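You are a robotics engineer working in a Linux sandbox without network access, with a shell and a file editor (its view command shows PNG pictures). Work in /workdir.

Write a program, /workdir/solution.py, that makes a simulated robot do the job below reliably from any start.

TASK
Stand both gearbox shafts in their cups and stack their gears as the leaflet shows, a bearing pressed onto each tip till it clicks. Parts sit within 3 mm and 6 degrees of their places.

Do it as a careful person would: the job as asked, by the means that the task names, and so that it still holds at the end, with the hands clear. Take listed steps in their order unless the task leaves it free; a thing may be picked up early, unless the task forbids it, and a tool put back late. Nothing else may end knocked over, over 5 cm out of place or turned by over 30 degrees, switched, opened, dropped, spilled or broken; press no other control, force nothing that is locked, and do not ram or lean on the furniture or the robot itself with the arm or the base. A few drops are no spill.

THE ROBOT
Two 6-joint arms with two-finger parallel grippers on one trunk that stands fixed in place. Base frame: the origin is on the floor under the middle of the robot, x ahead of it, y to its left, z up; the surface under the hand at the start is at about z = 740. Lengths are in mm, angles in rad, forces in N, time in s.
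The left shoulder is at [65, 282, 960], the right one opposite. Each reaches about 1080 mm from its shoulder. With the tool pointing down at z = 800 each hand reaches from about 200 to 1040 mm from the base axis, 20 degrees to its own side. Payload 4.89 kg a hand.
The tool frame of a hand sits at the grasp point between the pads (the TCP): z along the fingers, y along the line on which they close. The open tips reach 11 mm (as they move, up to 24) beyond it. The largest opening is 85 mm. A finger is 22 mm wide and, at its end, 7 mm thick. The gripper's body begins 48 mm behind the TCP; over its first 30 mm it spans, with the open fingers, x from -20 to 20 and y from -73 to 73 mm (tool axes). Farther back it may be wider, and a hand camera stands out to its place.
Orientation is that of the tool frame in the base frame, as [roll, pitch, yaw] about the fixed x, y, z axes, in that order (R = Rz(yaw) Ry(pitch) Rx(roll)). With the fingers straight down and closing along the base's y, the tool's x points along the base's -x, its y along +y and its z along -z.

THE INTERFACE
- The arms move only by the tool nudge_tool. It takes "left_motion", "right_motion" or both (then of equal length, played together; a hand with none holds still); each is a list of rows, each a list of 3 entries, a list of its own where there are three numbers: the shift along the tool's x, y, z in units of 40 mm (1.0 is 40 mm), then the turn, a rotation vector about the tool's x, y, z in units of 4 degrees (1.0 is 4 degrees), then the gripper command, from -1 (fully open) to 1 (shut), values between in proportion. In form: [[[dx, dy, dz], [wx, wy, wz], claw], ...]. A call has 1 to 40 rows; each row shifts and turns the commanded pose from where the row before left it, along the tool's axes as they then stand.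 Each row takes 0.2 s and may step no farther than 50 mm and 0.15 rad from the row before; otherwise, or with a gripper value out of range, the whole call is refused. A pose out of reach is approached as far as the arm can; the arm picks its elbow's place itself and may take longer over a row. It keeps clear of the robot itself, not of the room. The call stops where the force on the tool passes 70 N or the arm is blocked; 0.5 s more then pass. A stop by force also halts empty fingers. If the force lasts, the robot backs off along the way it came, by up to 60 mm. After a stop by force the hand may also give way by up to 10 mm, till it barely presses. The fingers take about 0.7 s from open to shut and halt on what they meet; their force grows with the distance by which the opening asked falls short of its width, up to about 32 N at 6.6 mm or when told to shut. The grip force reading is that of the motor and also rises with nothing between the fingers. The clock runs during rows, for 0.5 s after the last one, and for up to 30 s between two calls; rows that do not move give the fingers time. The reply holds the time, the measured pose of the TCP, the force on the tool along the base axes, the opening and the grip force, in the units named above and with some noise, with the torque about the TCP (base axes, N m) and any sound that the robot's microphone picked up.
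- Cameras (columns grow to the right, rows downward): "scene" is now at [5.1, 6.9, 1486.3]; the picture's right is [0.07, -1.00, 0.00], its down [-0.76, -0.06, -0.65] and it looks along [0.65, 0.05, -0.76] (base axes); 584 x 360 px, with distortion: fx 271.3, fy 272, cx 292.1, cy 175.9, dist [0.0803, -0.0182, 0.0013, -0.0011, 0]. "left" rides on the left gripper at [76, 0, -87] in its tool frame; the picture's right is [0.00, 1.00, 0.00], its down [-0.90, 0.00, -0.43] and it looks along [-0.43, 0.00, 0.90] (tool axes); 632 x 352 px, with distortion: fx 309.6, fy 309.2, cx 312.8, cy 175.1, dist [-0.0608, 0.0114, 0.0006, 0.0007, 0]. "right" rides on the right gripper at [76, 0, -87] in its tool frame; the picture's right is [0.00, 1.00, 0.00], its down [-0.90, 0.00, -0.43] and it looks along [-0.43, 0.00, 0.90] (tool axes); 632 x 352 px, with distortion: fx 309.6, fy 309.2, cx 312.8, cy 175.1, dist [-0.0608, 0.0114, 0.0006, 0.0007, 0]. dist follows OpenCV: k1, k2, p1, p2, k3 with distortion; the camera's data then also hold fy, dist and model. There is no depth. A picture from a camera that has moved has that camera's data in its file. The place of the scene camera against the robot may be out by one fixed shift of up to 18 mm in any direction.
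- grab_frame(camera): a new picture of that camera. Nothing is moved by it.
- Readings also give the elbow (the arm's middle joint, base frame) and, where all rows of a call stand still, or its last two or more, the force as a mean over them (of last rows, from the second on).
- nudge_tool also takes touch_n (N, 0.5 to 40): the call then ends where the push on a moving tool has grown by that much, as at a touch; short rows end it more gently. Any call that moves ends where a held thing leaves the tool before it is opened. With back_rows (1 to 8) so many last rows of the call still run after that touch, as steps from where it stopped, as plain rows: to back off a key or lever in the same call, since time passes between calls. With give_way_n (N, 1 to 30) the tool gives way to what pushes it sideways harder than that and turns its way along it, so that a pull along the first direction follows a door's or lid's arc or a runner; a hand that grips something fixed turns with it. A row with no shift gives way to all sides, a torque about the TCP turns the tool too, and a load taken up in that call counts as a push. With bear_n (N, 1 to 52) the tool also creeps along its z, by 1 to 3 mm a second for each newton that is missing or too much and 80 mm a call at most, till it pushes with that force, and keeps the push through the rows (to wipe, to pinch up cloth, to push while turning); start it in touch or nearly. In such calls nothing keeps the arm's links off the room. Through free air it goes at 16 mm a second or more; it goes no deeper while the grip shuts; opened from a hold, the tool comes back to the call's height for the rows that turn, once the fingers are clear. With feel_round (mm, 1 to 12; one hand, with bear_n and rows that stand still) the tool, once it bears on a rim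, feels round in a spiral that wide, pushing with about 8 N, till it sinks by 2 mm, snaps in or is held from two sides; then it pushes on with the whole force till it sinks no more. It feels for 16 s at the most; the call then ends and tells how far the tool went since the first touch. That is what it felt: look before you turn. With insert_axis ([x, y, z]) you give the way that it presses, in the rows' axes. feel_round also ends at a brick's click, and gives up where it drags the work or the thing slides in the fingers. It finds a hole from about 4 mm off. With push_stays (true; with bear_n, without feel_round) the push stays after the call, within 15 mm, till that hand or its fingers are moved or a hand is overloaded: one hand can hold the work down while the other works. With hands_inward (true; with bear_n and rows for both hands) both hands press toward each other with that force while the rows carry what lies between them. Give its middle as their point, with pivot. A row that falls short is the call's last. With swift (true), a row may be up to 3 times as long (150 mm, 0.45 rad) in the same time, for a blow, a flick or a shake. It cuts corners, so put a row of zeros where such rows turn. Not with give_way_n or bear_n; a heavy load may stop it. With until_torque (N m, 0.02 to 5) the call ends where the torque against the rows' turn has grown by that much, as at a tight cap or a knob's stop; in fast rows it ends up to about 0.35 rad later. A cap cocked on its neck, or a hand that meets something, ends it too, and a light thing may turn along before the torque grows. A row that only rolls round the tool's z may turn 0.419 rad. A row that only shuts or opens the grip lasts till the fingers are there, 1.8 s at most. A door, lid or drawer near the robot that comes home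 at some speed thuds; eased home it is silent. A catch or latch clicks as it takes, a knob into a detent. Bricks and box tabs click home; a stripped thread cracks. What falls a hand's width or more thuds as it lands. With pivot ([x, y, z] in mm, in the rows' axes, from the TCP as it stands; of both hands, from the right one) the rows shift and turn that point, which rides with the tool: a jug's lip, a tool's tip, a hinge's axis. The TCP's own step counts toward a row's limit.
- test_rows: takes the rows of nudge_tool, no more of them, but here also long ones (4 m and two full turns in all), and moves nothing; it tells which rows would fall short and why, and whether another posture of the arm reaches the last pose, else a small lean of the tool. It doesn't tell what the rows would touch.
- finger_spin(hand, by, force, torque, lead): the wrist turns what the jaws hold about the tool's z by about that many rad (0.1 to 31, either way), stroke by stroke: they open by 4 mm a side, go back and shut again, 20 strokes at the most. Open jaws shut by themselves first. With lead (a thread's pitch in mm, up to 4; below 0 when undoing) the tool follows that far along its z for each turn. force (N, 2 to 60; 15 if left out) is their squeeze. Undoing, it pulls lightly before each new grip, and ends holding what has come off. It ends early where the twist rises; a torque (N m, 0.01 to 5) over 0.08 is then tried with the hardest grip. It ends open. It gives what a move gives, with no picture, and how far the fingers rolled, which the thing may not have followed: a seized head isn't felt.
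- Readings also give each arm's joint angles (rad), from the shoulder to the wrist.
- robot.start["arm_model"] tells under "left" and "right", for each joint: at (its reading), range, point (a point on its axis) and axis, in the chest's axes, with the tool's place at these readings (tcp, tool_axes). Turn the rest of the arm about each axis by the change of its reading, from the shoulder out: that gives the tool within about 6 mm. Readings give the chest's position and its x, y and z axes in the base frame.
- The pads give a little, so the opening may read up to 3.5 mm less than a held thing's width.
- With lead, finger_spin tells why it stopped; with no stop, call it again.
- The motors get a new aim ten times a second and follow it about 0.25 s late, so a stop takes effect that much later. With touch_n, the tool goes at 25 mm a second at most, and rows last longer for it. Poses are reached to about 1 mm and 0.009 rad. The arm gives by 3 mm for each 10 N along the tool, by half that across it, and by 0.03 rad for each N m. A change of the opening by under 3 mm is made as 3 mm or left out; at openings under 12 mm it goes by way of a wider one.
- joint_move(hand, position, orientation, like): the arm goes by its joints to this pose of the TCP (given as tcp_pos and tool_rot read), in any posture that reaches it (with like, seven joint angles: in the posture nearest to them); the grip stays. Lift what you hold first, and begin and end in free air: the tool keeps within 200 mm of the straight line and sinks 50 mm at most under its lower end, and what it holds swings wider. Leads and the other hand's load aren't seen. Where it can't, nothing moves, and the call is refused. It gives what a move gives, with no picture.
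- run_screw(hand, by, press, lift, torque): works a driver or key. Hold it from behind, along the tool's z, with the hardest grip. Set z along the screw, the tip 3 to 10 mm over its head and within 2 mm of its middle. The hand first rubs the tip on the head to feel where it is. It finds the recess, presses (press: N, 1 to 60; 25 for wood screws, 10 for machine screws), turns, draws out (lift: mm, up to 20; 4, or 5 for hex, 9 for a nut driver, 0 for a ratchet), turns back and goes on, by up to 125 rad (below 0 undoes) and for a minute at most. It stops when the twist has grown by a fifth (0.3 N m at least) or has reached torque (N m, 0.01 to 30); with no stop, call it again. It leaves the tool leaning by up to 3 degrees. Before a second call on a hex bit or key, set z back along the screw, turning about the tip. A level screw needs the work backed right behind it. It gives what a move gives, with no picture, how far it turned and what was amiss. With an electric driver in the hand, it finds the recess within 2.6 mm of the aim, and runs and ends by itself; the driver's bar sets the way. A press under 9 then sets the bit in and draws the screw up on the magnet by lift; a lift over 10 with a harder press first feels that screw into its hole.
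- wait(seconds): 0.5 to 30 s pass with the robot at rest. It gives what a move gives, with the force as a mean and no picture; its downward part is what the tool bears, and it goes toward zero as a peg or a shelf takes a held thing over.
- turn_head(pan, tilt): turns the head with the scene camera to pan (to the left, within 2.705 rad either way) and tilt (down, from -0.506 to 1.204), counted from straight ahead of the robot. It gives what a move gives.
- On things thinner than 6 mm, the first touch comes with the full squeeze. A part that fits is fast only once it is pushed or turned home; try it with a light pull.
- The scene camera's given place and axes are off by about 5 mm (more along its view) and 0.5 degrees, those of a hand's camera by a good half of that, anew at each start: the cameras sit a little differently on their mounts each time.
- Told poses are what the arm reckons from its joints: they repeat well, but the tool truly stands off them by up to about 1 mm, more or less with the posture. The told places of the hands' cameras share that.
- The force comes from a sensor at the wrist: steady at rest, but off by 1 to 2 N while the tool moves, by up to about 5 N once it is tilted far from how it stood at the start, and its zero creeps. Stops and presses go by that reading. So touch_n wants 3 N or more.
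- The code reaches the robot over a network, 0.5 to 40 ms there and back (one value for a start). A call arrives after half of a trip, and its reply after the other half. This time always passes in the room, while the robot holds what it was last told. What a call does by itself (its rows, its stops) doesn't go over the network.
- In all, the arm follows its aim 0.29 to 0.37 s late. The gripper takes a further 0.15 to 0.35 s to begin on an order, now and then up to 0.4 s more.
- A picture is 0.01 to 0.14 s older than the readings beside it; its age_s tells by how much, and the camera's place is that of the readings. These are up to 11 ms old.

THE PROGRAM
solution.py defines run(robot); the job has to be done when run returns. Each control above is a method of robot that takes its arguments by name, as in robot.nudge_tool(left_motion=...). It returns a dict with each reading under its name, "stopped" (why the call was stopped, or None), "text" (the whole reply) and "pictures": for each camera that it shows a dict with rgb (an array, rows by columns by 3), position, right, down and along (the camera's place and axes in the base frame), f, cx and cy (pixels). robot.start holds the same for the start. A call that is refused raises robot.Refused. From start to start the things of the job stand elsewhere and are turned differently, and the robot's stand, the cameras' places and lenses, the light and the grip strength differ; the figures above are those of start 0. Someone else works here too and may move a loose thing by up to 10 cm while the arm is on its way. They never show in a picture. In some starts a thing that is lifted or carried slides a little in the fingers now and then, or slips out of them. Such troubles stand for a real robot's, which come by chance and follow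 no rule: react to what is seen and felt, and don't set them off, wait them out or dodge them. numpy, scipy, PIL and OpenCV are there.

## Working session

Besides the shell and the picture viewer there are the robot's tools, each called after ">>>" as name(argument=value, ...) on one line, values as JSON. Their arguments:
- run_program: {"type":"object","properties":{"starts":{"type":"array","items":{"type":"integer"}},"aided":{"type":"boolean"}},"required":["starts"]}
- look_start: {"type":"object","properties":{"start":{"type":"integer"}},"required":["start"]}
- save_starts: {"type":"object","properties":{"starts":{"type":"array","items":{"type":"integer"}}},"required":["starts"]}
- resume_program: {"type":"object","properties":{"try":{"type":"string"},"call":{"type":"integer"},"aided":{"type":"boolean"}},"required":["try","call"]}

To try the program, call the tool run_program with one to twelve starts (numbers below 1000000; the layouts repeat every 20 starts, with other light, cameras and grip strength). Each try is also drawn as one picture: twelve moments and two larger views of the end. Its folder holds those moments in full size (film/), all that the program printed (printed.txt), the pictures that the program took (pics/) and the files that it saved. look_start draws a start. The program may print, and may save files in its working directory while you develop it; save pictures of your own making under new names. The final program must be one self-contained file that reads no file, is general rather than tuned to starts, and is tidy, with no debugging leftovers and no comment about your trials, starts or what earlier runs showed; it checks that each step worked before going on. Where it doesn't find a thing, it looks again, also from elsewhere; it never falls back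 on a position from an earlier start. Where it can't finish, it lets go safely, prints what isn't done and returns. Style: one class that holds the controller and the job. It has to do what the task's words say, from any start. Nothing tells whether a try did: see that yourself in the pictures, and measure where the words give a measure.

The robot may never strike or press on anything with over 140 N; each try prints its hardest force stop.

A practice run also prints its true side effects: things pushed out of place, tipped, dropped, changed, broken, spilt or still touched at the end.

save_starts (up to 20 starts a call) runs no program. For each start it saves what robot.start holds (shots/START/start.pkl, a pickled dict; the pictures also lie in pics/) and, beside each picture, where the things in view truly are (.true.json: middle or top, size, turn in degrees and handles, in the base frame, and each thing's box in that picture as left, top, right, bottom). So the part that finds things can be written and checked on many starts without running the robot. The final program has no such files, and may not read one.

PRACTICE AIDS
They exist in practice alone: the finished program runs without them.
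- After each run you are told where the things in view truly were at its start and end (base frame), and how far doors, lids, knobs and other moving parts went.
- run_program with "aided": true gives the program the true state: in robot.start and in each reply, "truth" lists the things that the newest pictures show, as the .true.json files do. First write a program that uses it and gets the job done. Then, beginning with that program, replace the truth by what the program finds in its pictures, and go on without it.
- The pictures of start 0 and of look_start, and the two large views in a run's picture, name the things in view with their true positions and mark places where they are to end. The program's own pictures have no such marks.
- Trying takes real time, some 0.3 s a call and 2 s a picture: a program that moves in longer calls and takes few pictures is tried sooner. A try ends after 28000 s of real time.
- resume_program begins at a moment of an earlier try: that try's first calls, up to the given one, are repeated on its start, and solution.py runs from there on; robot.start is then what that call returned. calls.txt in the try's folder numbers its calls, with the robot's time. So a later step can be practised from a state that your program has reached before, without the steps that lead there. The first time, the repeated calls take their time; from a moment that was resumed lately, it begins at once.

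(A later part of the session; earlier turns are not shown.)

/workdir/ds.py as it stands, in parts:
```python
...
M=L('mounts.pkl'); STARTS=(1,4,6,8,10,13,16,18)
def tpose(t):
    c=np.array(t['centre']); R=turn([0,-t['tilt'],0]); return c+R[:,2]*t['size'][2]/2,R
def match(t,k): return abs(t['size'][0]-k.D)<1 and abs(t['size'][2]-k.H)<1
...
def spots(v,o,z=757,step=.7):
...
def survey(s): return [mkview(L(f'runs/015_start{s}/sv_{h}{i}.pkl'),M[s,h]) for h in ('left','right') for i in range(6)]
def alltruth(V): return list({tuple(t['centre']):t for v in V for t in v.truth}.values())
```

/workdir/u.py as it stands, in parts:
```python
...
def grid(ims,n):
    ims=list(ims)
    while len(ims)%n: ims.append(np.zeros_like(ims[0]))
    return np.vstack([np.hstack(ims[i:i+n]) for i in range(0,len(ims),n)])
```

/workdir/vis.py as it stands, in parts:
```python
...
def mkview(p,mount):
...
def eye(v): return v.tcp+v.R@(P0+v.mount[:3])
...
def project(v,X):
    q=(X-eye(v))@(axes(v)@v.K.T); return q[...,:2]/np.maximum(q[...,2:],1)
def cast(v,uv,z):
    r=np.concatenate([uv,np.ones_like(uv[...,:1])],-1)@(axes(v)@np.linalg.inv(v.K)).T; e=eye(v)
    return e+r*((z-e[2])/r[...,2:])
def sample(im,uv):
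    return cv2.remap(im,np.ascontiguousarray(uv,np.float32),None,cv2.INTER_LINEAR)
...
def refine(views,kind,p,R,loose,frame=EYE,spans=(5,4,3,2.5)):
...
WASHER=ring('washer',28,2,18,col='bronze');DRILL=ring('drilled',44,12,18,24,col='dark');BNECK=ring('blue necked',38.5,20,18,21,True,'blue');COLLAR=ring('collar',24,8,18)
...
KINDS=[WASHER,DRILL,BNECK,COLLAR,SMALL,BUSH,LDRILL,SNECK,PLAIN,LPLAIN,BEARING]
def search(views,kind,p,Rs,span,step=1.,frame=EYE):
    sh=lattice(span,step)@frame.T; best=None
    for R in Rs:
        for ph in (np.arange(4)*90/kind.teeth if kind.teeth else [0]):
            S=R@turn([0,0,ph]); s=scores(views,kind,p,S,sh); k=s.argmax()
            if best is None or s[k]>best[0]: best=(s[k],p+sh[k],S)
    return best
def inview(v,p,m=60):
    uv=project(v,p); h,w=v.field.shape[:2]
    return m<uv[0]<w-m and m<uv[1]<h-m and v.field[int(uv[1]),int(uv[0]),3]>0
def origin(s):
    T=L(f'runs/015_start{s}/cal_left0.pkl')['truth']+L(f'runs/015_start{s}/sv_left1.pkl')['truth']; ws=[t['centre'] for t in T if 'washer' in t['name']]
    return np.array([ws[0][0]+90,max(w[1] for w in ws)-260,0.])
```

```bash
cd /workdir; cat >> ds.py <<'E'
def colour(v,k,p,R):
    th=np.linspace(0,2*np.pi,36,endpoint=False); r=min(k.bore+1.7,(k.bore+k.D/2)/2) if k is not BEARING else 11
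    return np.median(sample(v.rgb,project(v,p+r*np.c_[np.cos(th),np.sin(th),0*th]@R.T)[None])[0],0)
def bestviews(V,p,n=3):
    V=[v for v in V if inview(v,p,50)]
    return sorted(V,key=lambda v:np.linalg.norm(eye(v)-p))[:n]
E
cat > t2.py <<'E'
from ds import *
import time
np.set_printoptions(precision=2,suppress=True,linewidth=200)
C={};Mg={}
for s in STARTS:
    V=survey(s); o=origin(s); T=[t for t in alltruth(V) if any(match(t,k) for k in KINDS)]
    S=sorted([(sc,tuple(cast(v,np.array(uv),759))) for v in V for sc,uv in spots(v,o)],reverse=True)
    for sc,p in S:
        p=np.array(p)
        if sc>.6 and all(np.linalg.norm((p-t['centre'])[:2])>20 for t in T) and abs(p[0]-o[0]+90)>5: T.append(dict(centre=p-[0,0,5],size=[32,32,10],tilt=0)); print(s,'bearing',p-o)
    for t in T:
        k=[k for k in KINDS if match(t,k)][0]; p,R=tpose(t); vs=bestviews(V,p)
        for v in vs: c=colour(v,k,p,R)+10; C.setdefault(k.name,[]).append([np.log(c[0]/c[1]),np.log(c[2]/c[1]),c[1]])
        row=[]
        for k2 in KINDS:
            q=p+R[:,2]*(k2.H-k.H if k2 is not WASHER and k is not WASHER else 0)
            sc,q,S_=search(vs,k2,q,[R],(3,3,0)); f=refine(vs,k2,q,S_,[5,5,1,0,0,5 if k2.teeth else 0]); row.append([sc,f.score])
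        Mg.setdefault(k.name,[]).append(row)
for n,c in C.items(): c=np.array(c); print(n,c.min(0),np.median(c,0),c.max(0))
for j in (0,1):
  for i,k in enumerate(KINDS):
    m=np.array(Mg[k.name])[...,j]; print('%14s'%k.name,'%.2f'%m[:,i].min(),(m[:,i:i+1]-m).min(0))
E
time python t2.py
```

```text
1 bearing [ 44.95 202.71 759.  ]
1 bearing [ 20.77 -80.11 759.  ]
1 bearing [ 20.19 -45.74 759.  ]
1 bearing [  76.8  -138.62  759.  ]
1 bearing [ 20.19  79.97 759.  ]
1 bearing [ 21.46  46.28 759.  ]
4 bearing [ 20.61 -79.96 759.  ]
4 bearing [114.   183.08 759.  ]
4 bearing [ 21.13 -46.05 759.  ]
4 bearing [ 20.61  45.75 759.  ]
4 bearing [  63.63 -295.8   759.  ]
4 bearing [ 21.13  80.35 759.  ]
6 bearing [ 57.14 188.89 759.  ]
6 bearing [ 20.89 -80.53 759.  ]
6 bearing [ 20.89  45.85 759.  ]
6 bearing [ 20.67 -44.66 759.  ]
6 bearing [  56.82 -293.98  759.  ]
6 bearing [ 20.67  81.06 759.  ]
8 bearing [ 20.71 -81.   759.  ]
8 bearing [ 20.98 -46.04 759.  ]
8 bearing [  67.25 -349.12  759.  ]
8 bearing [ 78.39 262.9  759.  ]
8 bearing [ 20.98  80.35 759.  ]
8 bearing [ 20.01  45.4  759.  ]
10 bearing [ 19.91 -45.55 759.  ]
10 bearing [ 20.58 -80.27 759.  ]
10 bearing [ 19.91  80.15 759.  ]
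10 bearing [ 125.41 -192.18  759.  ]
10 bearing [107.62 305.69 759.  ]
10 bearing [ 20.58  45.45 759.  ]
13 bearing [ 19.95 -81.54 759.  ]
13 bearing [  41.15 -309.9   759.  ]
13 bearing [ 20.08 -45.09 759.  ]
13 bearing [ 96.69 310.42 759.  ]
13 bearing [ 20.08  80.63 759.  ]
13 bearing [ 19.95  44.83 759.  ]
16 bearing [ 38.97 287.23 759.  ]
16 bearing [ 21.57 -81.65 759.  ]
16 bearing [ 20.99 -44.84 759.  ]
16 bearing [ 20.99  81.54 759.  ]
16 bearing [ 21.57  45.44 759.  ]
16 bearing [  76.87 -342.48  759.  ]
18 bearing [ 20.86 -44.74 759.  ]
18 bearing [ 20.75 -81.84 759.  ]
18 bearing [ 20.86  81.66 759.  ]
18 bearing [ 143.84 -243.25  759.  ]
18 bearing [110.49 302.81 759.  ]
18 bearing [ 21.45  43.85 759.  ]
washer [  0.    -0.78 104.5 ] [  0.26  -0.66 147.  ] [  0.32  -0.39 265.  ]
drilled [-0.05 -0.13 42.  ] [ 0.02 -0.06 70.75] [ 0.06  0.02 89.  ]
blue necked [-0.28  0.23 65.  ] [-0.2   0.31 82.  ] [ -0.16   0.38 111.  ]
collar [-0.09 -0.15 76.5 ] [  0.01  -0.02 178.  ] [  0.11   0.08 265.  ]
small [ -0.07  -0.09 132.  ] [ -0.    -0.03 169.25] [  0.04   0.04 234.5 ]
bush [ 0.12 -0.54 94.5 ] [  0.18  -0.45 149.  ] [  0.25  -0.33 201.  ]
large drilled [ -0.05  -0.08 123.  ] [ -0.01  -0.02 172.75] [  0.02   0.02 242.5 ]
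steel necked [ -0.04  -0.09 132.  ] [ -0.01  -0.03 174.  ] [  0.03   0.02 246.5 ]
plain [-0.28  0.24 58.  ] [-0.22  0.31 83.5 ] [ -0.16   0.36 112.  ]
large plain [-0.03 -0.12 57.  ] [ 0.02 -0.06 72.  ] [ 0.06  0.   91.  ]
bearing [-0.52 -1.82 52.  ] [-0.02 -0.06 88.5 ] [  0.89   0.4  133.  ]
        washer 0.88 [0.   0.68 0.49 0.25 0.71 0.3  0.7  0.52 0.68 0.7  0.26]
       drilled 0.42 [ 0.16  0.    0.22  0.03  0.1  -0.07  0.32  0.21  0.16  0.24  0.24]
   blue necked 0.59 [-0.1   0.42  0.    0.39  0.46  0.2   0.45  0.11  0.37  0.45  0.28]
        collar 0.65 [0.1  0.5  0.53 0.   0.47 0.08 0.5  0.54 0.5  0.52 0.34]
         small 0.49 [-0.07  0.27  0.3   0.03  0.   -0.11  0.38  0.36  0.28  0.31  0.15]
          bush 0.82 [0.22 0.6  0.63 0.09 0.51 0.   0.64 0.66 0.6  0.62 0.42]
 large drilled 0.49 [ 0.01  0.29  0.33 -0.13  0.31 -0.15  0.    0.35  0.33  0.24  0.29]
  steel necked 0.58 [-0.01  0.37  0.05  0.36  0.45  0.2   0.48  0.    0.38  0.43  0.3 ]
         plain 0.45 [ 0.11  0.09  0.25  0.03  0.18 -0.09  0.34  0.22  0.    0.22  0.23]
   large plain 0.53 [0.2  0.3  0.42 0.14 0.27 0.03 0.37 0.39 0.2  0.   0.36]
       bearing 0.07 [-0.1   0.03  0.02 -0.14 -0.03 -0.18  0.01  0.03  0.04  0.01  0.  ]
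        washer 0.53 [0.   0.36 0.36 0.33 0.4  0.33 0.45 0.37 0.37 0.39 0.31]
       drilled 0.26 [0.11 0.   0.16 0.12 0.13 0.1  0.21 0.16 0.11 0.15 0.19]
   blue necked 0.35 [0.12 0.23 0.   0.24 0.23 0.2  0.3  0.04 0.23 0.26 0.22]
        collar 0.44 [0.22 0.36 0.36 0.   0.3  0.22 0.37 0.37 0.35 0.36 0.29]
         small 0.25 [0.02 0.14 0.15 0.12 0.   0.09 0.2  0.17 0.15 0.17 0.1 ]
          bush 0.43 [0.24 0.28 0.35 0.11 0.23 0.   0.35 0.36 0.29 0.31 0.28]
 large drilled 0.41 [0.2  0.32 0.33 0.14 0.29 0.06 0.   0.32 0.32 0.29 0.26]
  steel necked 0.34 [0.15 0.19 0.03 0.21 0.22 0.19 0.27 0.   0.24 0.2  0.23]
         plain 0.29 [0.11 0.13 0.21 0.12 0.16 0.1  0.24 0.2  0.   0.16 0.21]
   large plain 0.33 [0.15 0.2  0.28 0.17 0.18 0.14 0.22 0.23 0.2  0.   0.22]
       bearing 0.05 [-0.03 -0.03  0.   -0.1  -0.02 -0.07 -0.02 -0.    0.01 -0.02  0.  ]
real	1m7.438s
user	1m7.456s
sys	0m0.604s
```

```bash
cd /workdir
cat > t2.py <<'E'
from ds import *
np.set_printoptions(precision=2,suppress=True,linewidth=200)
def line(a,b):
    a=np.array(a,float);b=np.array(b,float); P=np.linspace(a,b,int(np.linalg.norm(b-a)/2)+2); T=np.tile((b-a)/np.linalg.norm(b-a),(len(P),1))
    return NS(outline=lambda k,e:(P,T),teeth=0,ax=0 if a[0]==b[0] else 1,a=a)
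LN=dict(front=line([-55,-90,762],[-55,90,762]),back=line([55,-90,762],[55,90,762]),left=line([-50,100,762],[50,100,762]),right=line([-50,-100,762],[50,-100,762]),
 l0=line([-51.5,-30,762],[-51.5,30,762]),l1=line([-40.5,-30,762],[-40.5,30,762]),l2=line([-50,35,762],[-42,35,762]),l3=line([-50,-35,762],[-42,-35,762]),
 bf=line([-125,-350,749],[-125,350,749]),bb=line([175,-350,749],[175,350,749]),ro=line([-120,380,770],[170,380,770]),ri=line([-120,370,770],[170,370,770]),ro2=line([-120,-380,770],[170,-380,770]),ri2=line([-120,-370,770],[170,-370,770]))
E={}
for s in STARTS[:5]:
    o=origin(s); V=[mkview(L(f'runs/015_start{s}/cal_{h}{i}.pkl'),M[s,h]) for h in ('left','right') for i in range(5)]+survey(s)
    for n,k in LN.items():
        lo=[0,0,5,0,0,0]; lo[k.ax]=5
        f=refine(V,k,o,EYE,lo,spans=(6,5,4,3,3)); E.setdefault(n,[]).append((f.p-o+k.a)[[k.ax,2]])
for n,e in E.items(): print(n,np.median(e,0),np.std(e,0))
s=1;o=origin(s);V=survey(s);ims=[]
for v,(x0,x1,y0,y1) in((V[3],(100,160,0,170)),(V[9],(100,160,-170,0)),(V[3],(15,75,120,290))):
    X=np.stack(np.broadcast_arrays(np.arange(x0,x1,.125)[:,None],np.arange(y0,y1,.125)[None],762 if x0>50 else 759),-1)+o
    im=sample(v.rgb,project(v,X)); im[::80,::4]=(255,0,0); im[::4,::80]=(255,0,0); ims.append(im)
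W('a',grid(ims,1))
E
time python t2.py
```

```text
front [-54.9  760.37] [0.16 0.19]
back [ 55.18 759.79] [0.14 0.24]
left [100.08 760.23] [0.32 0.2 ]
right [-99.7  760.16] [0.23 0.23]
l0 [-51.63 761.25] [0.26 0.17]
l1 [-40.21 761.32] [0.18 0.15]
l2 [ 35.34 760.98] [0.18 0.17]
l3 [-35.22 761.27] [0.14 0.43]
bf [-124.49  748.85] [0.61 1.  ]
bb [179.1  748.99] [0.21 0.34]
ro [378.49 768.38] [0.25 1.17]
ri [371.03 770.08] [1.14 1.11]
ro2 [-378.27  771.1 ] [0.21 0.52]
ri2 [-372.14  769.  ] [0.91 0.67]
real	0m11.301s
user	0m11.582s
sys	0m0.927s
```

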